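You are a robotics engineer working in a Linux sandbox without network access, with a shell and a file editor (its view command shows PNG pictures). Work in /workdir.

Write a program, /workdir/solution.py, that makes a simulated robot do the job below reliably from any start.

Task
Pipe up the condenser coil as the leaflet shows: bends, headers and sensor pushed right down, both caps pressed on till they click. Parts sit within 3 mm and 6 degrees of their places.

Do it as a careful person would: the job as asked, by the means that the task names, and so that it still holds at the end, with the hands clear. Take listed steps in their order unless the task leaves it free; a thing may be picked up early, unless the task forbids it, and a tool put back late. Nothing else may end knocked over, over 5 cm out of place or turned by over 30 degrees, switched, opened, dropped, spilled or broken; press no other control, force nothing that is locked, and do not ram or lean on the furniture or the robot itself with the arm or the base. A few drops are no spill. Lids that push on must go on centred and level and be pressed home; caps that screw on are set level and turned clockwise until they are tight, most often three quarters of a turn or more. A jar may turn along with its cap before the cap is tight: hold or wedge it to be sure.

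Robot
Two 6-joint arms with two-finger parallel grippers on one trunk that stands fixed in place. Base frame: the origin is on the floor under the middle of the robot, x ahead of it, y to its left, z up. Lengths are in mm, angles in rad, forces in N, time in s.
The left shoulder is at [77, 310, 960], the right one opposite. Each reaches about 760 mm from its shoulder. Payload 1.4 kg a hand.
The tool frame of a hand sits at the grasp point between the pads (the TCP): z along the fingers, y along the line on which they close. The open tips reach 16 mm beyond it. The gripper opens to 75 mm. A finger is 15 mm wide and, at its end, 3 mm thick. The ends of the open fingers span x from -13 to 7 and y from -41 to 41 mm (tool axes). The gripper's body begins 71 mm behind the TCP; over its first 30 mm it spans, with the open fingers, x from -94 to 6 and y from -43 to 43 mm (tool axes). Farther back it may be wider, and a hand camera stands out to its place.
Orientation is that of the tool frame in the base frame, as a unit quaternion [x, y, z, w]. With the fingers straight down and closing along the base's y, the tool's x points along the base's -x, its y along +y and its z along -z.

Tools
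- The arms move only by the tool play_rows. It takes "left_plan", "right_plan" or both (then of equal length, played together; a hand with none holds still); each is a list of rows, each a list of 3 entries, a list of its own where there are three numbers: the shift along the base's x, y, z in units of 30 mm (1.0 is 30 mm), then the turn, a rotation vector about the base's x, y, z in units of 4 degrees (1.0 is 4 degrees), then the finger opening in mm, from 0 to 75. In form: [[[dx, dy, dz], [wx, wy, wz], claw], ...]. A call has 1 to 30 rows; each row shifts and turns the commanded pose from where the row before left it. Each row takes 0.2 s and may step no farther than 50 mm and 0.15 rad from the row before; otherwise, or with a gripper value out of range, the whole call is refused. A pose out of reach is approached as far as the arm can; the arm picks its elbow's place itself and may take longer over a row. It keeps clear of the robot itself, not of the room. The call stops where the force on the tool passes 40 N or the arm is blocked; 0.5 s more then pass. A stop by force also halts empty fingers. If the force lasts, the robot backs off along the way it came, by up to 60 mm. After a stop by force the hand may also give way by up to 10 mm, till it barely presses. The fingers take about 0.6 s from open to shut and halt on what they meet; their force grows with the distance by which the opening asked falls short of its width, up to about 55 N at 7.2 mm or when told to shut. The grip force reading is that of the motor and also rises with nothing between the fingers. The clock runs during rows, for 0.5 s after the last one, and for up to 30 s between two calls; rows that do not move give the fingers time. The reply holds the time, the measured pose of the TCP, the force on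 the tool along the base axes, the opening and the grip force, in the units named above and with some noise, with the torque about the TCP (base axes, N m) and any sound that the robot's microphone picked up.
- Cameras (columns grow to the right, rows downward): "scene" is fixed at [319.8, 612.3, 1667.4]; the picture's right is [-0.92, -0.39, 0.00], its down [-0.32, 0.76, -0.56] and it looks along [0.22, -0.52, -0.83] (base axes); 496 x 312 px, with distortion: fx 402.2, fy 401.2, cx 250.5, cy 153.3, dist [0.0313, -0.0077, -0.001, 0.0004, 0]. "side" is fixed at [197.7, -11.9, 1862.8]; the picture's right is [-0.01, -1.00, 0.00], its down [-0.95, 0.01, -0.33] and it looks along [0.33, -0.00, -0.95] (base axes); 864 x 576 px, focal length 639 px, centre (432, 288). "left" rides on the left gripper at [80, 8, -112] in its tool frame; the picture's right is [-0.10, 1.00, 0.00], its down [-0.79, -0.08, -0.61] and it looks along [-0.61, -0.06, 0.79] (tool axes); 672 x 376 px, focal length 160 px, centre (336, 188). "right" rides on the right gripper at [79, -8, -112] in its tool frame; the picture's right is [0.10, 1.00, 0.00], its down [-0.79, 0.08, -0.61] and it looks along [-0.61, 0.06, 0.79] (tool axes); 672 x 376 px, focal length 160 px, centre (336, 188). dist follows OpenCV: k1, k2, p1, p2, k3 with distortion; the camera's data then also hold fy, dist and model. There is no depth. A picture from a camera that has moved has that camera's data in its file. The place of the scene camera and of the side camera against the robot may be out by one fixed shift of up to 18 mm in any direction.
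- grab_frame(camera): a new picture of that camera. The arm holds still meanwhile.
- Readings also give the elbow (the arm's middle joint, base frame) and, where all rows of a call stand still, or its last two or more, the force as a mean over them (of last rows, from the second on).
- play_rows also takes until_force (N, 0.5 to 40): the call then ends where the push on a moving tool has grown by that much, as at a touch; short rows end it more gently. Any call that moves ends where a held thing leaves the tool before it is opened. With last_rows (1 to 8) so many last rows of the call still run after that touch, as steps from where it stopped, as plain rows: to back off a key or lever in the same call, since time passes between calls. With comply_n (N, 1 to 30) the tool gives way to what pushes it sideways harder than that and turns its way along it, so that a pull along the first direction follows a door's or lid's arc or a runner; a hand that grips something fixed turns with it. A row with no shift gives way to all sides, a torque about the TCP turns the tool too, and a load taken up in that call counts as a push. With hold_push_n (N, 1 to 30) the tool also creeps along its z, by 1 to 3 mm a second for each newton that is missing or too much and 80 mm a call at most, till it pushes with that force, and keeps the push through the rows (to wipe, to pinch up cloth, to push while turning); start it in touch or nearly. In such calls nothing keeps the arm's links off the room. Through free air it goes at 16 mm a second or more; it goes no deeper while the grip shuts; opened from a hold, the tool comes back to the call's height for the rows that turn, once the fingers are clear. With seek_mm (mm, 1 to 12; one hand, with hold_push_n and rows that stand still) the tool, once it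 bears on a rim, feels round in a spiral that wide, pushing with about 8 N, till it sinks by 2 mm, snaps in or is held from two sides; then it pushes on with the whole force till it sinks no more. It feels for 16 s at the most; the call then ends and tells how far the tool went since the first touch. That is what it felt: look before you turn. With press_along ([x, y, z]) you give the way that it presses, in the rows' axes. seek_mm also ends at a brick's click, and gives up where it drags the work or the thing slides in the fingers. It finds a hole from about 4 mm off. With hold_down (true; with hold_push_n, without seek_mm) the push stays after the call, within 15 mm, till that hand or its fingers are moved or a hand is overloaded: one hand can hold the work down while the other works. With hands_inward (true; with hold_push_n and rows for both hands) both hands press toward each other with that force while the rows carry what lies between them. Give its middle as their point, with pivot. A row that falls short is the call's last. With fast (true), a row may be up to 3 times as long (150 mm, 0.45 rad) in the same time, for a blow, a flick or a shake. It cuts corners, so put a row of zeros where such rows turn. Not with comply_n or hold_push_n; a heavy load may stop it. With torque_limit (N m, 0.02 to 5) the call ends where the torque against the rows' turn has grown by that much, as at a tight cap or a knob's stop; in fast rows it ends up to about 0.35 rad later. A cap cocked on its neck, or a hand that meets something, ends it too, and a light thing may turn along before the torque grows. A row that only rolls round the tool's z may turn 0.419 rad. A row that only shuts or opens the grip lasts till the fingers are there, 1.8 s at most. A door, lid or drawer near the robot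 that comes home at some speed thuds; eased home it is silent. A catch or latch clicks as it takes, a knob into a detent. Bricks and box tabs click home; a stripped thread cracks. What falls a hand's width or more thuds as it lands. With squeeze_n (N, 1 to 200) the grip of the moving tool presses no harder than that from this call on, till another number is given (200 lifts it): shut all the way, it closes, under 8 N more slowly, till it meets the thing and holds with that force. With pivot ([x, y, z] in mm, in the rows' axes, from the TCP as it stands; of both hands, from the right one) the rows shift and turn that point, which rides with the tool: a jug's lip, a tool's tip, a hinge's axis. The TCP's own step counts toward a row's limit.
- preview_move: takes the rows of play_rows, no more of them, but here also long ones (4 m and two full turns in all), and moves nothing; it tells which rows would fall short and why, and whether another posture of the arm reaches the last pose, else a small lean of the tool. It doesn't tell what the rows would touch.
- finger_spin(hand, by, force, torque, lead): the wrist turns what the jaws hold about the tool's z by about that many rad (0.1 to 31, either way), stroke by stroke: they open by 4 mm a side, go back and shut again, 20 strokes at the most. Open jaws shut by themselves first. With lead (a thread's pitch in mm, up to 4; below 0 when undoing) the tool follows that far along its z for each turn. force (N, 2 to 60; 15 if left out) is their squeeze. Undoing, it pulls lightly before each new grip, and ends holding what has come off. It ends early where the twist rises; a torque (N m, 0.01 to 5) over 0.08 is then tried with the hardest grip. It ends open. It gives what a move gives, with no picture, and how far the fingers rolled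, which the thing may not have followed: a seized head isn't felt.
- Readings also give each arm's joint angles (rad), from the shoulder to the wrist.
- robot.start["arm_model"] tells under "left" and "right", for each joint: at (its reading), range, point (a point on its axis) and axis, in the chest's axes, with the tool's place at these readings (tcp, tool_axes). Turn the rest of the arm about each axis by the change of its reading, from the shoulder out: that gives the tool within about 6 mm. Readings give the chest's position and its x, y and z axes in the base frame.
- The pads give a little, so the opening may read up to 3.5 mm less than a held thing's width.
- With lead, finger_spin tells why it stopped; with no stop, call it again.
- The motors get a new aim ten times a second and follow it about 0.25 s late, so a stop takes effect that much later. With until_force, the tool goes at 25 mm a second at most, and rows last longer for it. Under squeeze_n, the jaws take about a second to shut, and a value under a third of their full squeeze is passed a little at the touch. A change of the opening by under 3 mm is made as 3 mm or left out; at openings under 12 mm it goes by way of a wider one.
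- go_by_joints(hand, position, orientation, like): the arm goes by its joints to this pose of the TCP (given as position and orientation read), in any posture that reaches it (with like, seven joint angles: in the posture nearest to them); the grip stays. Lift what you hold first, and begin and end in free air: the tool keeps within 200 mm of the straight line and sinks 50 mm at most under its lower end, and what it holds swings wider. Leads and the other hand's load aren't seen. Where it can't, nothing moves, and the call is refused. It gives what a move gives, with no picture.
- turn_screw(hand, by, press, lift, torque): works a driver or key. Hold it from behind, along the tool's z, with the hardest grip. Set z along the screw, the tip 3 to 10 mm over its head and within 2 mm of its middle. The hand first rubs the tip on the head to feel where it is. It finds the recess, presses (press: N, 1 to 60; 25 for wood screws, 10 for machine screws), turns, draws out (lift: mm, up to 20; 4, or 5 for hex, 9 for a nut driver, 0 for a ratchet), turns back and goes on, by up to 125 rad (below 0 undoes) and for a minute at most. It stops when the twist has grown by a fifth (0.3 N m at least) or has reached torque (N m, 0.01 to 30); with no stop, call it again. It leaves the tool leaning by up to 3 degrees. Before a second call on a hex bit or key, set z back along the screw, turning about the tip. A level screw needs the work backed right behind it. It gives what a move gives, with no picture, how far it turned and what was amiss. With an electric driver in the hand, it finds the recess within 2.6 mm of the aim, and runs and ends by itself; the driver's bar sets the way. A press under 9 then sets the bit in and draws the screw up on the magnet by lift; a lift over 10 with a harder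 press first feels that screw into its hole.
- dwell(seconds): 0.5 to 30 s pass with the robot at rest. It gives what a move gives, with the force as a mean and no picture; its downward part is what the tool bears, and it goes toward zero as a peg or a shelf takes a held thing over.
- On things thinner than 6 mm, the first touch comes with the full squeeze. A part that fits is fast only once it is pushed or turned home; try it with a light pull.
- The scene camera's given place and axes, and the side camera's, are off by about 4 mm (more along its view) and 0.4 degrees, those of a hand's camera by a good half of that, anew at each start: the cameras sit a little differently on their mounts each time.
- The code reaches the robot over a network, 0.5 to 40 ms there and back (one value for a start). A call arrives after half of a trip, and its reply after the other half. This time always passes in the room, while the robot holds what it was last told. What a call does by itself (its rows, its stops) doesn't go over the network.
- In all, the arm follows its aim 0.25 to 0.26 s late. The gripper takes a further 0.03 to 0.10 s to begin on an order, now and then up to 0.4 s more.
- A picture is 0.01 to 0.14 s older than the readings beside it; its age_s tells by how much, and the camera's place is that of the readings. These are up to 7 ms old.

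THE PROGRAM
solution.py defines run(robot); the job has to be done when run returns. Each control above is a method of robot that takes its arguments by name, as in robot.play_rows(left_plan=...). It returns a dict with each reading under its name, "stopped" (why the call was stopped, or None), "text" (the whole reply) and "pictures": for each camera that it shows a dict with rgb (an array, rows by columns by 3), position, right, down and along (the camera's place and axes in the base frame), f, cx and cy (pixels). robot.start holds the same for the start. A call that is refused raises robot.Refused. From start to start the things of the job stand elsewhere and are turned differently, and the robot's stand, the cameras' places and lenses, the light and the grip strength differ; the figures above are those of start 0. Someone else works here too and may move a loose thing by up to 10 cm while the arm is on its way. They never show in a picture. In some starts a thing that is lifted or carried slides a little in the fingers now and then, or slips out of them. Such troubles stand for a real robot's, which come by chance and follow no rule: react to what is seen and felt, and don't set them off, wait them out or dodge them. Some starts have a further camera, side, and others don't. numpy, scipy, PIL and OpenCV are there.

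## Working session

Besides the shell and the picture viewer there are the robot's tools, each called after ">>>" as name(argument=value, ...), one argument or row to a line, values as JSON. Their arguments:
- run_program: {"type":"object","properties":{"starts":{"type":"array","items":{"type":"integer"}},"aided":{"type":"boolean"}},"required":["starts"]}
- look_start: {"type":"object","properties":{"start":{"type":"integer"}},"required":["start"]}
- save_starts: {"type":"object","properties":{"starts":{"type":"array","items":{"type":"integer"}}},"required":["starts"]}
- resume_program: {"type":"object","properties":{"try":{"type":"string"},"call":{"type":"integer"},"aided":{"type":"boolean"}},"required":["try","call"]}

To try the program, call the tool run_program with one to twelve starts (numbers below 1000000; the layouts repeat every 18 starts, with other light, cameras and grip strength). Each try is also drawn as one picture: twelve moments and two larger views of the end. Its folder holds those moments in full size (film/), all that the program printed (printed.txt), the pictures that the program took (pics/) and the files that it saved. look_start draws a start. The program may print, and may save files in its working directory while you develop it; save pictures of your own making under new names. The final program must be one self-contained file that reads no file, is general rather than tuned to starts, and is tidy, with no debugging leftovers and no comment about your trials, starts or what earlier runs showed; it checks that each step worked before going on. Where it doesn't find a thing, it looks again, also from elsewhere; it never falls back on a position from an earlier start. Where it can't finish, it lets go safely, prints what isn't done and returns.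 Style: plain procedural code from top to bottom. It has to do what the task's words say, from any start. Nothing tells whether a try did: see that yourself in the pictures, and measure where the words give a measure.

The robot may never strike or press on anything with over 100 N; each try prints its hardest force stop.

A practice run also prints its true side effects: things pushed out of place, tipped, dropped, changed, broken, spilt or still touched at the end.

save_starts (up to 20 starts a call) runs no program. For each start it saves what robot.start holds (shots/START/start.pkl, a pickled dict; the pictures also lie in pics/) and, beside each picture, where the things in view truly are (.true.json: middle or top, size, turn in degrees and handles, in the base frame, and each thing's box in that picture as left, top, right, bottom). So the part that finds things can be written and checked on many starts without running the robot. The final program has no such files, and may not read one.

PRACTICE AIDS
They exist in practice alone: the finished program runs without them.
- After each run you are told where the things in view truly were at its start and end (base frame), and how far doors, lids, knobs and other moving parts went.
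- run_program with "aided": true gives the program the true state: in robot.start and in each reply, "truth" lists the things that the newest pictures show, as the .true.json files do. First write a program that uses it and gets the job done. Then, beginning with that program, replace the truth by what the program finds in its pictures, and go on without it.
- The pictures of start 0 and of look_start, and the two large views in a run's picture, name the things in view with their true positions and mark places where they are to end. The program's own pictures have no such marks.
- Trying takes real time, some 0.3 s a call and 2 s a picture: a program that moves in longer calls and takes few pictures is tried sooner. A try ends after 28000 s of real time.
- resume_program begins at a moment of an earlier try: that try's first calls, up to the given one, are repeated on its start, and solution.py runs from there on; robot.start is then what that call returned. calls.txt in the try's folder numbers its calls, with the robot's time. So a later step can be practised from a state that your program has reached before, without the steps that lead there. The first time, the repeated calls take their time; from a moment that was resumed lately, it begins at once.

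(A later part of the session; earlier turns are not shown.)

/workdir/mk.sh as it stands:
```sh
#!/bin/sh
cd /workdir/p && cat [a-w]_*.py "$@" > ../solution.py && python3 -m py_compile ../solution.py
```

```bash
cd /workdir; cat p/g_grasp.py p/i_rake.py
```

```text
# ---------------------------------------------------------------- choosing a grasp

TIP = np.array([3.0, 0, 16])  # the corner of the fingertips that is lowest when the camera is underneath
PAD = np.array([-4.0, 0, 7])  # the middle of the pads' ends
EDGE = np.array([-3.0, 0, 12.5])  # the point of the pads that can meet a thin part that lies on the table
CLEAR = 16  # how much wider than a part the fingers open
SEAT, STAND, LAY = range(3)  # what is done with a part that is taken
CHOICES = [(20, SEAT), (20, STAND), (0, SEAT), (0, STAND), (20, LAY), (0, LAY), (-30, SEAT), (-30, STAND), (-30, LAY),
           (-60, LAY), (-100, LAY)]  # in order of liking, each with the least fitness that it needs


def grasp(R, spot, point, width, cost=0.0, clear=CLEAR, dip=0.0, flaw=0.0):
    """The tool turned by R in a part's axes, with a point of the tool at a spot of the part. It dips lower to grip."""
    return SimpleNamespace(T=frame(R, np.subtract(spot, R @ point)), width=width, opening=width + clear, cost=cost, dip=dip, flaw=flaw)


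def pinches(bearings, tilts, height, width, past=0.0, cost=0.0, clear=CLEAR):
    """Grasps of something upright, with a level closing axis and the fingertips at that height, that far past its middle."""
    return [grasp(pointing(0, 0, 0, b, t)[:3, :3], carry(at(0, 0, height, b), (past, 0, 0)), TIP, width,
                  cost + 0.2 * abs(t - 35), clear) for b in bearings for t in tilts]


def cap_grasps(width):
    """The flatter the hand lies, the higher it has to grip to keep its camera off the table."""
    around = range(0, 360, 5)
    return (pinches(around, range(10, 53, 2), 5, width, 1.5) + pinches(around, [54], 8, width, 2, 8)
            + pinches(around, [56], 12.2, width, 0.5, 25))


def tube_grasps(spots, leans, width):
    """Grasps of a tube along x, with the fingers leaning along it."""
    return [grasp(turn('z', side) @ turn('y', np.radians(180 - lean)), spot, PAD, width, 0.15 * abs(lean) + 0.1 * abs(spot[0]))
            for spot in spots for lean in leans for side in (0, np.pi)]


def header_grasps(r, stub):
    """A header is hard to place by eye when the camera looks along it from the level of its tube."""
    grasps = pinches(range(0, 360, 6), range(20, 78, 4), 75, 2 * stub, 3)
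    grasps += tube_grasps([(x, 0, 60) for x in (-55, -35, 35, 55)], range(-30, 61, 6), 2 * r)
    for g in grasps:
        g.flaw = np.clip(80 - np.linalg.norm((carry(g.T, LENS) - [0, 0, 60])[1:]), 0, 50)
    return grasps


def across(spot, axis, width):
    """A hold on a tube: its spot, the lines along which the fingers may close, and its width."""
    return np.array(spot), ring((0, 0, 0), 1 / 1.004, axis, 40), width


def spanning(spot, slant, width):
    """A hold round the whole of a bend: on both legs, or slanting from one foot to the far shoulder."""
    return np.array(spot), np.outer((1, -1), turn('y', np.radians(-slant))[:, 0]), width


GRASPS = {
    'bend': (pinches((90, -90), [*range(14, 54, 2), *range(54, 59)], 11.5, 50.8, 1.2) + pinches((90, -90), [56], 12.3, 50.8, 1.2, 4)
             + tube_grasps([(0, 0, 36.65)], range(-30, 64, 3), 12.7)),
    'inlet header': header_grasps(9.5, 7.9),
    'outlet header': header_grasps(7.94, 6.35),
    'red cap': cap_grasps(21.3),
    'blue cap': cap_grasps(18),
    'sensor': pinches(range(0, 360, 5), range(10, 66, 3), 30, 15.7, 2.5, clear=26),
}
HOLDS = {
    'bend': ([spanning((0, 0, 13), 0, 50.8)] + [spanning((-2.3 * s, 0, 16), a * s, 55.5) for s in (1, -1) for a in (25, 30, 35, 40, 45)]
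             + [across((19.05 * np.cos(a), 0, 17.6 + 19.05 * np.sin(a)), (-np.sin(a), 0, np.cos(a)), 12.7) for a in np.radians(range(0, 181, 15))]
             + [across((x, 0, z), (0, 0, 1), 12.7) for x in (-19.05, 19.05) for z in (6, 12)]),
    'inlet header': [across((0, 0, 83), (0, 0, 1), 15.8)] + [across((x, 0, 60), (1, 0, 0), 19) for x in (-25, 25)],
    'outlet header': [across((0, 0, 83), (0, 0, 1), 12.7)] + [across((x, 0, 60), (1, 0, 0), 15.9) for x in (-25, 25)],
    'red cap': [across((0, 0, 10), (0, 0, 1), 21.3)],
    'blue cap': [across((0, 0, 10), (0, 0, 1), 18)],
    'sensor': [across((0, 0, 37), (0, 0, 1), 15.7)],
}
STEADY = ('bend', 'red cap', 'blue cap')  # parts that right themselves when they are stood a little askew
LYING = {'bend': 6.4, 'inlet header': 7, 'outlet header': 6.5, 'red cap': 11, 'blue cap': 9.3, 'sensor': 7.6}  # height of the foot


def fallen_grasps(part):
    """Grasps of a part that lies anyhow, with a nearly level closing axis and the fingers at any lean.

    Where there is little room, the fingers barely open, and find the last of the way down by themselves.
    """
    grasps, above = [], part.T[2, :3]
    manners = (PAD, CLEAR, 3, 0), (EDGE, CLEAR, 3, 8), (EDGE, 6, 3, 14), (EDGE, 5, 7, 30), (EDGE, 5, 11, 50), (EDGE, 5, 14, 70)
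    for spot, lines, width in HOLDS[part.kind]:
        for y in lines[abs(lines @ above) < 0.35]:
            z = (y * (y @ above) - above) / np.sqrt(1 - (y @ above) ** 2)
            cost = 80 * abs(y @ above) + 0.3 * np.linalg.norm(np.cross(y, spot - middle_of(part.kind)))
            for lean in range(-40, 53, 4):
                R = np.array([np.cross(y, z), y, z]).T @ turn('y', np.radians(-lean))
                grasps += [grasp(R, spot + dip * above, point, width, cost + 0.1 * abs(lean), clear, dip, flaw)
                           for point, clear, dip, flaw in manners]
    return grasps


def stances(kind, G):
    """The ways to leave a part on the table that is gripped from G (in its axes), with a merit for each."""
    roll = 0 if kind in TURNS else np.degrees(np.arctan2(G[1, 1], G[0, 1]))
    ways = [(100 - abs(a), up(TABLE) @ twist(np.r_[0, 0, 0, G[:3, 1] * np.radians(a)])) for a in ((0, 7, -7) if kind in STEADY else (0,))]
    ways += [(0, up(TABLE + LYING[kind]) @ frame(turn('x', s * np.pi / 2)) @ at(0, 0, 0, -roll)) for s in (1, -1)]
    return [(merit, T) for merit, T in ways if abs((T @ G)[2, 1]) < 0.27 and (T @ G)[2, 2] < -0.4]


def bare_table():
    return [np.full(CELLS, TABLE + gap, np.float32) for gap in GAPS]


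def leaving_merit(kind, grasps):
    """For each grasp, the merit of the best way in which it can leave the part on the table: above 0 if that is upright."""
    merit, points = np.full(len(grasps), NEVER), gripper_points(40)
    for k, g in enumerate(grasps):
        for bonus, T in stances(kind, g.T):
            if carry(T @ g.T, points)[:, 2].min() > TABLE + (3 if bonus else -1):
                merit[k] = max(merit[k], bonus)
    return merit


def ways_round(kind, T):
    return [T @ at(0, 0, 0, angle) for angle in TURNS.get(kind, range(0, 360, 15))]


def ratings(hand, kind, grasps, places, maps, wanted=True, taking=True):
    """The fitness of each wanted grasp for a part at each of these places. Taking it also needs a good view of it."""
    poses, flaws = np.array([g.T for g in grasps]), np.array([g.flaw for g in grasps])
    openings = np.array([g.opening if taking else g.width + CLEAR for g in grasps])
    merit = np.full((len(places), len(poses)), NEVER)
    for opening in set(openings):
        points = gripper_points(opening)
        for row, T in zip(merit, places):
            some = wanted & (openings == opening) & (abs(poses[:, :3, 1] @ T[2, :3]) < (0.4 if taking else 0.27))
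            row[some] = fitness(hand, T @ poses[some], maps, points)
            if taking:
                row[some] -= flaws[some] + 40 * (1 - in_sight(maps, T @ poses[some], PAD))
    return merit


def plan(parts, grasps, targets, least, whim, wish=None):
    """The best part, hand and grasp, of those with at least that fitness at the part and at one of the targets, if any.

    whim varies the choice, and wish gives each hand a further merit for each grasp.
    """
    kind, options = parts[0].kind, []
    before, after = relief(taking=parts), relief(parts if len(parts) == 1 else ())
    for hand in SIDE:
        taking = ratings(hand, kind, grasps, [part.T for part in parts], before, wish[hand] > NEVER / 2 if wish else True)
        putting = ratings(hand, kind, grasps, targets, after, taking.max(0) >= least, False).max(0) if targets else least
        merit = np.where((taking >= least) & (putting >= least), taking + putting, NEVER)
        merit += S.random.normal(0, whim, merit.shape) - [g.cost for g in grasps] + (wish[hand] if wish else 0)
        for row, part in zip(merit, parts):
            row += 10 * (part.T[2, 3] < TABLE + 3)
            options.append(SimpleNamespace(merit=row.max(), part=part, hand=hand, grasp=grasps[row.argmax()], targets=targets))
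    best = max(options, key=lambda option: option.merit)
    return best if best.merit > NEVER / 2 else None


def free_spots(kind, stance=up(TABLE)):
    """Poses in which such a part can rest on the table in that stance, with room around it."""
    spots = np.array([at(x, y, 0, yaw) for x in range(370, 660, 30) for y in range(-480, 481, 30) for yaw in range(0, 360, 30)])
    around = np.vstack([ring((*X.mean(0)[:2], TABLE + 12.5), r, n=8) for _, X in moved(SHAPES[kind], stance) for r in (8, 20)])
    return spots[clearance(relief(), spots, around) == GAPS[-1]] @ stance


def handy_spots(kind, seat, least):
    """Free places on the table from which a part is taken well with the grasp that best suits its seat."""
    maps, grasps, suits = relief(), GRASPS[kind], {}
    for hand, side in SIDE.items():
        taking = ratings(hand, kind, grasps, [at(430, 250 * side, TABLE, yaw) for yaw in range(0, 360, 30)], bare_table()).max(0)
        seating = ratings(hand, kind, grasps, ways_round(kind, seat), maps, taking=False).max(0)
        worse = np.minimum(taking, seating)
        suits[hand] = np.where(worse >= least, worse - [g.cost / 2 for g in grasps], NEVER)
    hand = max(SIDE, key=lambda name: suits[name].max())
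    if suits[hand].max() == NEVER:
        return []
    g = grasps[suits[hand].argmax()]
    spots = free_spots(kind)
    merit = fitness(hand, spots @ g.T, maps, gripper_points(g.opening)) - 40 * (1 - in_sight(maps, spots @ g.T, PAD))
    spots, merit = spots[merit >= least], merit[merit >= least]
    merit -= np.linalg.norm(spots[:, :2, 3] - [430, 250 * SIDE[hand]], axis=1) / 100
    return [T for spot in spots[np.argsort(-merit)[:30 if kind in TURNS else 6]] for T in ways_round(kind, spot)]


def choose(parts, job, wish=None):
    """A plan that leads straight to the seat if there is a good one, or else to a spot where the grip is changed."""
    upright = [part for part in parts if lean_of(part.T) < 9 or part is job.part and job.entered]
    fallen = [(part, fallen_grasps(part)) for part in parts if not wish and not any(part is other for other in upright)]
    leaving, whim, seats = {}, min(2 * job.tries, 8), ways_round(job.kind, job.seat)
    for least, aim in sorted(CHOICES, key=lambda choice: job.set_down * choice[1]):
        option = None
        if upright and aim != LAY:
            targets = seats if aim == SEAT else handy_spots(job.kind, job.seat, least)
            option = targets and plan(upright, GRASPS[job.kind], targets, least, whim, wish)
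        for k, (part, grasps) in enumerate(fallen):
            if not option and aim == SEAT and job.kind not in STEADY:
                option = plan([part], grasps, seats, least, whim)
            elif not option and aim != SEAT:
                leaving[k] = leaving[k] if k in leaving else leaving_merit(job.kind, grasps)
                merit = np.where((leaving[k] > 0) | (aim == LAY), leaving[k], NEVER)
                option = plan([part], grasps, [], least, whim, dict.fromkeys(SIDE, merit))
        if option:
            option.direct = aim == SEAT
            return option
    return None


# ---------------------------------------------------------------- fetching a cap that is out of reach

STROKE, BEHIND = 24, 25  # how far one stroke draws the cap, and how far behind the cap's middle the leg comes down


def within_reach(cap, T, maps, enough):
    """Whether a cap at T can be taken with some reach and room to spare."""
    hand = near_hand(cap.T[:3, 3])
    poses = at(*T[:3, 3], bearing_of(hand, T)) @ np.array([g.T for g in pinches(range(-45, 46, 15), range(26, 58, 4), 5, 0)])
    return fitness(hand, poses, maps, gripper_points(22 + CLEAR)).max() >= enough


def rake_poses(spot, bearing):
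    """Header poses that dip one leg to the table at a spot, with the rest of the header nearer to the robot."""
    return np.array([at(*spot[:2], TABLE + 5.5, bearing + yaw) @ frame(turn('y', np.radians(dip))) @ at(-2 * PITCH, 0, 0, flip)
                     for yaw in range(-50, 51, 10) for dip in (8, 14) for flip in (0, 180)])


def rake_wish(header, cap):
    """For each hand, how well each grasp of the header suits raking the cap with it."""
    hand, grasps = near_hand(cap.T[:3, 3]), np.array([g.T for g in GRASPS[header.kind]])
    bearing = bearing_of(hand, cap.T)
    spot = carry(at(*cap.T[:3, 3], bearing), (BEHIND, 0, 0))
    merit = np.max([reach_merit(hand, T @ grasps, (0, 30)) for T in rake_poses(spot, bearing)], 0)
    in_view = abs(carry_all(grasps, LENS)[:, 1]) > 50
    by_stub = carry_all(grasps, PAD)[:, 2] > 70
    return {side: np.where(by_stub & (side == hand), merit + 25 * in_view, NEVER) for side in SIDE}


def carry_all(poses, point):
    return poses[:, :3, :3] @ point + poses[:, :3, 3]


def plan_stroke(hand, cap):
    """The header's first pose, relative to the cap's place, and the pull that takes the cap towards a handy spot."""
    maps, with_cap, points, options = relief([cap]), relief(), hand_points(hand), []
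    bearing, rim = bearing_of(hand, cap.T), np.vstack([ring((0, 0, 10), r, n=12) for r in (5, 11)])
    for angle in range(-75, 76, 15):
        way = turn('z', np.radians(bearing + angle))[:, 0]
        for length in range(10, 130, 6):
            goal = frame(p=cap.T[:3, 3] - way * length)
            room = clearance(maps, goal[None], rim)[0]
            if room < 2:
                break
            if within_reach(cap, goal, maps, 42):
                pull = -way * (min(length, STROKE) + BEHIND - 16)
                starts = rake_poses(cap.T[:3, 3] + way * BEHIND, bearing)
                merit = np.min([fitness(hand, frame(p=pull * t) @ holding(hand, starts), maps, points) for t in (0, 0.5, 1)], 0)
                merit -= 0.1 * abs(np.arange(len(starts)) // 4 - 5) * 10
                start = frame(p=-cap.T[:3, 3] * [1, 1, 0]) @ starts[merit.argmax()]
                options.append((merit.max() - 0.3 * length + room, start, pull))
                break
    best = max(options, key=lambda option: option[0], default=(NEVER,))
    return best[1:] if best[0] > NEVER / 2 else None


def far_cap(header):
    """The cap that belongs on this header, if it stands out of reach."""
    for cap in S.parts:
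        if cap.kind == CAPS.get(header.kind) and not cap.seated and not within_reach(cap, cap.T, relief([header, cap]), 35):
            return cap
    return None


def follow(hand, cap):
    """Find the cap again near where it is expected. Tells whether it was seen; it must be if it is in plain view."""
    v = glance(hand)
    f = search(v, cap.shape, cap.T, resting(cap.T, 8, 1.5, 1), (16, 16, 0), others=scenery([cap]) + held_shape(hand, v.T))
    keep('rake', v, Tp=f.T, kind=cap.kind); note('follow', f.score, f.count, f.T[:3, 3], (f.T - cap.T)[:3, 3])
    if f.points > 60 and f.score < 0.3:
        raise Trouble('the cap is not where it was')
    if f.score > 0.5 and f.count > 15:
        cap.T = f.T
    return cap.T is f.T


def rake(hand, cap):
    """Draw a far cap nearer, stroke by stroke, with a leg of the held header."""
    for _ in range(8):
        stroke = None if within_reach(cap, cap.T, relief([cap]), 37) else plan_stroke(hand, cap)
        if stroke is None:
            return
        start, pull = stroke
        note('stroke', cap.T[:2, 3], pull, yaw_of(start))
        travel(hand, raised(hand, holding(hand, at(*cap.T[:2, 3], 0) @ start), 50))
        see_held(hand)
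        for height, within in ((30, 3), (22, 1.5)):
            follow(hand, cap)
            settle(hand, holding(hand, at(*cap.T[:2, 3], height) @ start), foot(hand), within)
        T, way = holding(hand, at(*cap.T[:2, 3], 0) @ start), pull / np.linalg.norm(pull)
        glide(hand, T)
        note('down', miss(hand, T, foot(hand)))
        glide(hand, frame(p=pull) @ T, 2)
        note('pulled', miss(hand, frame(p=pull) @ T, foot(hand)))
        glide(hand, frame(p=pull - 8 * way + [0, 0, 30]) @ T)
        cap.T = frame(p=pull - (BEHIND - 16) * way) @ cap.T
        if not follow(hand, cap):
            travel(hand, raised(hand, tool_pose(hand), 90))
            follow(hand, cap)
```

```bash
cd /workdir; cat p/h_work.py p/k_job.py
```

```text
# ---------------------------------------------------------------- taking a part and seating it

def part_pose(hand):
    return tool_pose(hand) @ camera_mount(hand) @ S.arms[hand].held.grip


def foot(hand):
    """The foot of the held part, in the tool's axes."""
    return (camera_mount(hand) @ S.arms[hand].held.grip)[:3, 3]


def holding(hand, T):
    """The tool pose that puts the held part at T."""
    return T @ inv(camera_mount(hand) @ S.arms[hand].held.grip)


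def check_hold(hand):
    if S.reading[hand + '_width'] < 6:
        raise Trouble('the part is not in the hand')


def close_in(hand, part, f, g, goal, within):
    """Bring the open fingers to where goal puts them for that grasp, and fit the part again from there."""
    shake = adjoint(g.T) @ spread(0.7, 1.3, 0.7, 0.15, 0.15, 0.15) @ adjoint(g.T).T
    part.T = f.T
    settle(hand, goal, PAD, within, height=within + 0.5)
    v = glance(hand)
    f = fit([v], part.shape, f.T, f.cov + shake, (4, 3, 2, 1.5, 1.5), scenery([part]))
    keep('pre', v, Tp=f.T, kind=part.kind); note('found', f.score, f.count, deg(untwist(inv(part.T) @ f.T)))
    if f.points > 40 and f.score < 0.45:
        raise Trouble('the part is not where it was')
    return f


def pick(option):
    """Look at the part from three heights on the way down to it, and grip it; a little deeper if the grip is poor."""
    hand, part, g = option.hand, option.part, option.grasp
    use(hand)
    travel(hand, raised(hand, part.T @ g.T, 60), g.opening)
    v = glance(hand)
    f = search(v, part.shape, part.T, resting(part.T, 8, 2, 1), (14, 14, 0), others=scenery([part]))
    keep('pre', v, Tp=f.T, kind=part.kind); note('found', f.score, f.count, deg(untwist(inv(part.T) @ f.T)))
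    if f.score < 0.45 or np.linalg.norm((f.T - part.T)[:3, 3]) > 12:
        raise Trouble('the part is not where it was')
    f = close_in(hand, part, f, g, raised(hand, f.T @ g.T, 25), 3)
    for deeper, slack in ((0, 1.85), (1.3, 2.1), (1.3, 3)):
        for _ in range(3):
            f = close_in(hand, part, f, g, up(-g.dip) @ f.T @ g.T @ up(deeper), 1.6)
            aside = carry(inv(tool_pose(hand)) @ up(-g.dip) @ f.T @ g.T @ up(deeper), PAD) - PAD
            note('aside', aside)
            if np.linalg.norm(aside * [1, 0.6, 1]) < 2:
                break
        part.grip = part.gripped = inv(tool_pose(hand) @ frame(p=(0, aside[1], 0)) @ camera_mount(hand)) @ f.T
        width = set_fingers(hand, 0)
        note('grip', width, g.width)
        if -slack < width - g.width < 1.5:
            S.arms[hand].held, part.T, part.seated, part.done = part, None, False, False
            return
        set_fingers(hand, g.opening)
    raise Trouble('the grip missed')


def lift(hand, height):
    T = up(height) @ tool_pose(hand)
    if glide(hand, T):
        raise Trouble('the part could not be lifted')
    check_hold(hand)
    note('lifted', miss(hand, T, PAD))


def see_held(hand, needed=True):
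    """Correct the arm's place and the grip on the held part from a picture, also where it has slid or swung in the fingers."""
    check_hold(hand)
    part, v, others = S.arms[hand].held, look(hand), scenery()
    T, pads = v.T @ part.gripped, tool_pose(hand) @ frame(p=PAD)
    A = adjoint(inv(T) @ pads)
    firm, loose, far = spread(1, 1, 1, 2, 2, 2), A @ spread(2.5, 1, 2.5, 5, 6, 5) @ A.T, (6, 4, 3, 2, 1.5, 1.5)
    if part.kind in CAPS:  # a header swings easily in the fingers, and shows it well
        f = fit([v], part.shape, v.T @ part.grip, loose, far, others, T)
    else:
        f = fit([v], part.shape, v.T @ part.grip, firm, others=others, expected=T)
    keep('held', v, Tp=f.T, kind=part.kind, gripped=T); note('held', v.anchored, untwist(S.arms[hand].drift)[:3], f.score, f.count, deg(untwist(inv(T) @ f.T)), S.reading[hand + '_width'])
    slid = [(up(-drop) @ T, T) for drop in (-4, 0, 4, 8, 12)]
    swung = [(pads @ frame(turn('y', np.radians(a))) @ inv(pads) @ T,) * 2 for a in range(-75, 76, 15)]
    for guesses, doubt, poor, gain in ((slid, firm, 0.72, 1.25), (slid, loose, 0.55, 1.4), (swung, loose, 0.45, 1.4)):
        if f.score < poor:
            doubt = doubt + resting(T, 0, 6, 0)
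            other = max((fit([v], part.shape, start, doubt, far, others, expected) for start, expected in guesses), key=worth)
            if other.score > 0.6 and worth(other) > max(gain * worth(f), 15):
                f, part.gripped = other, inv(v.T) @ other.T
            keep('slid', v, Tp=other.T, kind=part.kind); note('slid', other.score, other.count, f is other, (other.T - T)[:3, 3], deg(untwist(inv(T) @ other.T))[3:])
    if f.score > 0.3:
        part.grip = inv(v.T) @ f.T
    elif needed:
        raise Trouble('the part is not seen in the hand')


def best_way(hand, seat):
    """The way round in which the held part, as it is gripped, goes best into its seat."""
    targets, maps, width = np.array(ways_round(S.arms[hand].held.kind, seat)), relief(), S.reading[hand + '_width']
    merit = fitness(hand, up(6) @ holding(hand, targets), maps, gripper_points(width + 4))
    if merit.max() < NEVER / 2:
        raise Trouble('the grip does not suit the seat')
    return targets[np.argmax(merit + np.maximum(fitness(hand, holding(hand, targets), maps, gripper_points(width + CLEAR)), -50))]


def skid(hand, T):
    """How far the foot of a part held at T skids on a rim for each mm that the hand goes on down."""
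    q, point = joints_for(hand, holding(hand, T)), foot(hand)
    way = carry(forward(hand, q + torques(hand, q, [0, 0, 0.01], point) / STIFFNESS), point) - carry(forward(hand, q), point)
    return way * [1, 1, 0] / way[2]


def proud(hand, target):
    """How high the held part is above its seat."""
    check_hold(hand)
    return (part_pose(hand) - target)[2, 3]


def half_span(kind):
    """How far a part's legs are from its middle."""
    return 2 * PITCH if kind in CAPS else PITCH / 2 * (kind == 'bend')


def astray(kind, T, target):
    """How far beside its place the worse leg of a part is."""
    legs = [[s * half_span(kind), 0, 0] for s in (1, -1)]
    return np.linalg.norm((carry(T, legs) - carry(target, legs))[:, :2], axis=1).max()


def line_up(hand, T):
    """Bring the held part to T in free air, by eye."""
    kind = S.arms[hand].held.kind
    settle(hand, holding(hand, up(9) @ T), foot(hand), 3, height=6)
    for count in range(5):
        see_held(hand)
        note('hover', (part_pose(hand) - T)[:3, 3], np.degrees(part_pose(hand)[:2, 2]), astray(kind, part_pose(hand), T))
        if count and astray(kind, part_pose(hand), T) < 1.4 + half_span(kind) / 100:
            break
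        settle(hand, holding(hand, T), foot(hand), 1.1, 3)


def wiggle(hand, T, sunk):
    """Press the held part lightly on a rim while circling and twisting it a little, until it sinks that far."""
    twisting = min(140 / max(half_span(S.arms[hand].held.kind), 1), 6)
    for first in range(0, 60, 20):
        way = []
        for k in range(first, first + 20):
            size = min(k / 14, 1)
            shift = at(3 * size * np.cos(k * 0.24), 3 * size * np.sin(k * 0.24), 0, twisting * size * np.sin(k * 0.55))
            q = joints_for(hand, holding(hand, T @ shift))
            way.append(q + torques(hand, q, [0, 0, -1.7], foot(hand)) / STIFFNESS)
        if play(hand, steps(hand, commanded(hand), way[0], 5) + trembling(way, 1.4, 1.4)) or proud(hand, T) < -sunk:
            break


def away(hand, T):
    """The level direction from the hand's camera to a part held at T, along which it is judged least well."""
    sight = (T - holding(hand, T) @ camera_mount(hand))[:3, 3] * [1, 1, 0]
    return sight / np.linalg.norm(sight)


def hemmed_in(hand):
    """Whether the held part is stopped both ways when it is nudged to and fro, as it is inside a tube but not beside it."""
    T = part_pose(hand)
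    for way in (-away(hand, T), away(hand, T)):
        glide(hand, holding(hand, frame(p=8 * way) @ T), 2)
        note('nudged', (part_pose(hand) - T)[:3, 3] @ way, (part_pose(hand) - T)[:3, 3])
        if (part_pose(hand) - T)[:3, 3] @ way > 5:
            return False
    glide(hand, holding(hand, T), 2)
    return True


def insert(hand, target, depth, beyond):
    """Lower the held part into its seat, aiming that far beyond it. Tells whether it is seen to have gone in."""
    aim = frame(p=beyond * away(hand, target) - 3 * skid(hand, target)) @ target
    note('aim', (aim - target)[:2, 3])
    line_up(hand, up(depth + 7) @ aim)
    for height in (depth - 7, max(depth - 14, -2)):
        glide(hand, holding(hand, up(height) @ aim), 1.5)
        note('sunk', (part_pose(hand) - target)[:3, 3], np.degrees(part_pose(hand)[:2, 2]))
    if proud(hand, target) > depth - 6:
        wiggle(hand, target @ up(depth - 1), 5)
        note('wiggled', (part_pose(hand) - target)[:3, 3], np.degrees(part_pose(hand)[:2, 2]))
    if not -6 < proud(hand, target) < depth - 5:
        return False
    glide(hand, holding(hand, up(max(proud(hand, target) - 5, -2)) @ target), 1.5)
    see_held(hand)
    note('centred', (part_pose(hand) - target)[:3, 3], np.degrees(part_pose(hand)[:2, 2]), astray(S.arms[hand].held.kind, part_pose(hand), target))
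    return astray(S.arms[hand].held.kind, part_pose(hand), target) < 4.5 and -6 < proud(hand, target) < depth - 5


def push_down(hand, target):
    """Take the held part right down in its seat and hold it upright there."""
    for force in (0, 4, 0):
        if proud(hand, target) < 4 and lean_of(part_pose(hand)) < 2:
            break
        if force and proud(hand, target) >= 4:
            glide(hand, holding(hand, target), 3, force, foot(hand))
        glide(hand, holding(hand, up(-2) @ target), 2)
        see_held(hand)
        note('pushed', (part_pose(hand) - target)[:3, 3], np.degrees(part_pose(hand)[:2, 2]))


def thrust(hand, target, forces):
    """Lean on the held part as hard as the wrist allows, then give it short thrusts until it is heard to click.

    This ends at once where the part turns out not to rest on anything.
    """
    T, point = holding(hand, up(proud(hand, target)) @ target), foot(hand)
    rest = joints_for(hand, T)
    yields = torques(hand, rest, [0, 0, -1], point) / STIFFNESS
    steady = min(7, 0.11 / abs(yields[3:]).max())
    base = rest + yields * steady
    stopped = glide(hand, T, 8, steady, point)
    for force in forces:
        if stopped or clicked() or proud(hand, target) < -7:
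            break
        way = steps(hand, base, rest + yields * force, 140, 0.4)
        stopped = play(hand, steps(hand, commanded(hand), base, 10)) or play(hand, way + way[-2::-1] + [base], fast=True)
        note('thrust', force, (part_pose(hand) - target)[:3, 3], S.heard)
    glide(hand, holding(hand, up(np.clip(proud(hand, target), -1, 4)) @ target), 8)


def clicked():
    return any('snap' in sound or 'click' in sound for sound in S.heard)


def release(hand, T):
    """Let go of the held part, which is expected at T, and lift the hand clear."""
    arm = S.arms[hand]
    part, arm.held = arm.held, None
    part.T = T
    set_fingers(hand, min(S.reading[hand + '_width'] + CLEAR, 75))
    glide(hand, raised(hand, tool_pose(hand), 30))
    return part


def resting_place(hand, handy):
    """Where to leave the held part: at one of the handy poses, else upright, else lying so that it can be raised."""
    kind, maps, options = S.arms[hand].held.kind, relief(), []
    points = gripper_points(min(S.reading[hand + '_width'] + CLEAR, 75))
    room = cv2.distanceTransform((maps[0] <= TABLE).astype(np.uint8), cv2.DIST_L2, 3) * CELL
    groups = [(bonus, free_spots(kind, stance)) for bonus, stance in stances(kind, holding(hand, np.eye(4)))]
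    for bonus, spots in groups + [(200, np.array(handy))] * bool(handy):
        i, j = ((spots[:, :2, 3] - CORNER) / CELL).astype(int).T
        merit = bonus + fitness(hand, up(0 if bonus else 5) @ holding(hand, spots), maps, points) + np.minimum(room[i, j], 80) / 4
        if not bonus:
            raising = [pointing(*carry(T, HOLDS[kind][0][0]) + [0, 0, 8], np.degrees(np.arctan2(*-T[1::-1, 2])), 35, 180) for T in spots]
            merit += np.maximum(fitness(hand, np.reshape(raising, (-1, 4, 4)), maps, points), -30) - 50
        options += zip(merit - np.linalg.norm(spots[:, :2, 3] - [430, 250 * SIDE[hand]], axis=1) / 50, spots)
    merit, T = max(options, key=lambda option: option[0], default=(NEVER, None))
    note('rest', merit, T[:3, 3] if options else 0, lean_of(T) if options else 0)
    if merit < NEVER / 2:
        raise Trouble('there is no place to leave the part')
    return T


def stand(hand, handy=()):
    """Leave the held part on the table."""
    see_held(hand, False)
    T, part = resting_place(hand, handy), S.arms[hand].held
    travel(hand, raised(hand, holding(hand, T), 45))
    see_held(hand, False)
    settle(hand, holding(hand, up(12) @ T), foot(hand), 3)
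    see_held(hand, False)
    glide(hand, holding(hand, T), 1.5, 3.5, carry(camera_mount(hand) @ part.grip, middle_of(part.kind)))
    note('stood', (part_pose(hand) - T)[:3, 3], np.degrees(part_pose(hand)[:2, 2]))
    rest = levelled(part.kind, part_pose(hand))
    release(hand, up((T - rest)[2, 3]) @ rest)
    if lean_of(rest) > 9:  # a part that is laid down turns or rolls as it is let go
        forget(part)
        look_into([], part.kind, rest)
        if missing(part.kind):
            raise Trouble('the part is not seen where it was left')


def measure(views, part, target):
    """The best fit of a part that should be in its seat, from the nearest pictures together and from each alone."""
    near = sorted((v for v in views if v.anchored), key=lambda v: np.linalg.norm((v.T - target)[:3, 3]))[:3] or views[:1]
    others, doubt = scenery([part]), spread(0.8, 0.8, 5, 4, 4, 1.5)
    for group in [near] * (len(near) > 1) + [[v] for v in near]:
        f = fit(group, part.shape, target, doubt, (5, 4, 3, 2, 1.5, 1.5), others)
        keep('free', group[0], Tp=f.T, kind=part.kind); note('seen', part.kind, len(group), group[0].anchored, f.score, f.count, (f.T - target)[:3, 3], np.degrees(f.T[:2, 2]))
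        if f.score > 0.55 and f.count > 25:
            return f.T
    return None


def judge(views, job):
    """Measure a job's part. Tells whether it is right down and upright, or None if the pictures do not show that.

    A cap that has clicked is one piece with its header, so that is measured in its place.
    """
    base = job.on or job
    T = measure(views, base.part, base.seat)
    if T is None:
        return None
    good = abs(T - base.seat)[2, 3] < 2.5 and lean_of(T) < (3 if base.kind in CAPS else 8)
    base.part.T = base.seat if good else T
    job.part.T, job.part.done = base.part.T @ inv(base.seat) @ job.seat, good
    job.entered = astray(base.kind, T, base.seat) < 3.5 and (T - base.seat)[2, 3] < base.depth - 5
    base.part.done = base.part.done and job.entered
    return good


def put(hand, job):
    """Bring the held part over its seat and put it in; a cap until it clicks. Tells which way round it went in."""
    S.heard = []
    for beyond in (0, 2, -2, 0, 3.5, -3.5, 1, -1):
        target = best_way(hand, job.seat)
        travel(hand, raised(hand, holding(hand, target), job.depth + 35))
        see_held(hand)
        if insert(hand, target, job.depth, beyond) and (job.kind != 'sensor' or hemmed_in(hand)):
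            push_down(hand, target)
            if job.forces:
                thrust(hand, target, job.forces)
            if clicked() or not job.on:
                return target
        lift(hand, job.depth + 15 - proud(hand, target))
    raise Trouble('the part does not go home')


def check_seat(hand, job):
    """Judge a job's part from close by, and forget it if it is not seen in its seat."""
    if judge(close_views(hand, (job.on or job).seat[:3, 3] + [0, 0, 30]), job) is None:
        forget(job.part)
        job.part = None


def leave(hand, job, target):
    """Let go of a part in its seat and check it, from several sides if need be."""
    job.part, job.seat = release(hand, target), target
    job.part.seated = True
    if not judge([look(hand)], job):
        check_seat(hand, job)
        if not job.part:
            raise Trouble('the part is not seen in its seat')


# ---------------------------------------------------------------- the job

TRIES = 10


def seat(a, b):
    """Where the foot of a part that joins two mouths belongs."""
    across = MOUTHS[b] - MOUTHS[a]
    return S.coil @ at(*(MOUTHS[a] + MOUTHS[b])[:2] / 2, -12.5, np.degrees(np.arctan2(across[1], across[0])))


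def list_jobs():
    """The leaflet's steps, each with the part's seat, how deep it goes in, the thrusts it may need and what it sits on."""
    def job(kind, T, depth=12.5, forces=(), on=None):
        return SimpleNamespace(kind=kind, seat=T, depth=depth, forces=forces, on=on, part=None, entered=False,
                               set_down=False, tries=0)

    in_rows, diagonal = [(1, 2), (5, 6), (9, 10), (13, 14), (17, 18), (21, 22)], [(8, 16), (3, 11), (12, 20), (7, 15)]
    headers = [job('inlet header', seat(0, 4)), job('outlet header', seat(19, 23))]
    caps = [job(CAPS[on.kind], on.seat @ up(81), 15, (16, 20, 25, 30, 36, 44, 52), on) for on in headers]
    sensor = job('sensor', S.coil @ at(*WELL) @ up(-24), 24, (12,))
    return [job('bend', seat(*pair)) for pair in in_rows + diagonal] + headers + caps + [sensor]


def finished(job):
    return job.part is not None and job.part.done


def free_hand():
    """Lift the working hand clear, and leave what it still holds on the table. Tells whether a part has been lost."""
    hand = S.busy
    for _ in range(2):
        try:
            glide(hand, raised(hand, tool_pose(hand), 40))
            if S.arms[hand].held and S.reading[hand + '_width'] >= 6:
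                stand(hand)
            break
        except Trouble as trouble:
            print(trouble)
    lost, S.arms[hand].held = S.arms[hand].held, None
    if lost:
        set_fingers(hand, 75)
        forget(lost)
    return lost is not None


def recover(job):
    """After trouble with a job: free the hand, see whether a lost part has gone into the seat, and find the rest afresh."""
    if S.busy and free_hand() and (clicked() or not job.on):
        job.part = new_part(job.kind, job.seat)
        job.part.seated = True
        check_seat(S.busy, job)
    elif job.part and not job.part.done and not job.on:
        forget(job.part)
        job.part = None
    survey()


def attempt(job):
    """Take a part for this job and seat it, or bring it to where it can be gripped better."""
    parts = [job.part] if job.part else [part for part in S.parts if part.kind == job.kind and not part.seated]
    parts = [part for part in parts if part.T[2, 3] > MOUTH + PLATE - 10] or parts  # one on the coil may be in the way
    if not parts:
        job.tries += 3
        raise Trouble('the part is not found')
    cap = far_cap(parts[0]) if job.kind in CAPS else None
    option = cap and choose(parts, job, rake_wish(parts[0], cap))
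    if not option:
        cap, option = None, choose(parts, job)
    if not option:
        if job.on and far_cap(job.on.part):  # the header has to come off again, to rake the cap nearer
            job.on.part.done = False
        job.tries += 3
        raise Trouble('the part is out of reach')
    say_plan(option)
    hand, in_place, S.heard = option.hand, job.part and job.entered and option.direct and not cap, []
    pick(option)
    job.part, job.set_down = None, not option.direct
    if in_place:
        target = min(ways_round(job.kind, job.seat), key=lambda T: np.linalg.norm(T - part_pose(hand)))
        see_held(hand)
        push_down(hand, target)
        return leave(hand, job, target)
    lift(hand, 30)
    if cap:
        rake(hand, cap)
    if option.direct:
        leave(hand, job, put(hand, job))
    else:
        stand(hand, option.targets)


def next_job(jobs):
    """The first step that is not done, can be done now and has not been given up."""
    ready = [job for job in jobs if not finished(job) and job.tries < TRIES and (job.on is None or finished(job.on))]
    return ready[0] if ready else None


def work(jobs):
    while next_job(jobs):
        job = next_job(jobs)
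        try:
            if S.upset:
                recover(S.upset)
                S.upset = None
            if not finished(job):
                attempt(job)
        except Trouble as trouble:
            print(f'{job.kind}: {trouble}', S.reading['time'], S.heard)
            S.upset = S.upset or job
        job.tries += 1


def inspect(jobs):
    """Measure all seated parts again from both hands."""
    views = []
    for hand, side in SIDE.items():
        views += close_views(hand, carry(S.coil, (0, 90 * side, 40)))
    for v in views: keep('end', v, anchored=v.anchored)
    for job in filter(finished, jobs):
        if not any(other.on is job and other.part for other in jobs):
            judge(views, job)


def set_up(robot):
    S.robot, S.reading, S.random = robot, robot.start, np.random.default_rng(0)
    S.arms, S.parts, S.fixtures, S.heard, S.busy, S.upset = {}, [], [], [], None, None
    v = view(robot.start['pictures']['scene'])
    rough = spot_coil(v, np.array([640, 25, MOUTH]), (150, 225, 0), range(-12, 13, 4))
    S.coil = fit([v], COIL, rough, spread(10, 10, 0.1, 0.01, 0.01, 3), (2, 1.5, 1.5)).T
    for hand in SIDE:
        set_up_arm(hand)
    for hand in SIDE:
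        travel(hand, rest_pose(hand))
```

```bash
cd /workdir; ./mk.sh x_dev.py x8.py && tail -20 solution.py; rm -rf p_old9; cp -r p p_old9; df -h /workdir | tail -1; free -m
```

```text
def note(*a): print('   ',*[round(float(x),2) if isinstance(x,(float,np.floating)) else x for x in a])
def say_plan(o):
    T=o.part.T@o.grasp.T; U=[t@o.grasp.T for t in o.targets] or [T]; pts=gripper_points(o.grasp.opening); U=U[fitness(o.hand,np.array(U),relief([o.part]),pts).argmax()]
    print('PLAN %.0fs'%S.reading['time'],'' if getattr(o,'direct',1) else 'VIA',o.part.kind,o.hand,round(o.merit),o.part.T[:3,3].round(),'lean',round(lean_of(o.part.T)),'tilt',round((180-lean_of(T))*np.sign(-T[2,0])),'cant',round(np.degrees(np.arcsin(T[2,1]))),o.grasp.width,o.grasp.opening,'margin',margin(o.hand,np.array([T,U])).round(),'gap',clearance(relief(taking=[o.part]),np.array([T,U]),pts),'sight %.1f'%in_sight(relief(taking=[o.part]),T[None],PAD)[0])
x_quiet=1
def run(robot):
    jobs=[]
    try:
        grab=robot.grab_frame
        class Wrap:
            def __getattr__(self,n): return getattr(robot,n)
            def grab_frame(self,**k):
                r=grab(**k); S.truth=r.get('truth'); return r
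        set_up(Wrap()); jobs=list_jobs(); S.upset=jobs[0]
        work(jobs)
        inspect(jobs)
        work(jobs)
        use(None)
    finally:
        dump(); print('done',''.join(str(int(finished(j))) for j in jobs),S.reading['time'])
/dev/vda        252G  7.3G   74G   9% /
               total        used        free      shared  buff/cache   available
Mem:            3984         342        3671          13         190        3642
Swap:              0           0           0
```

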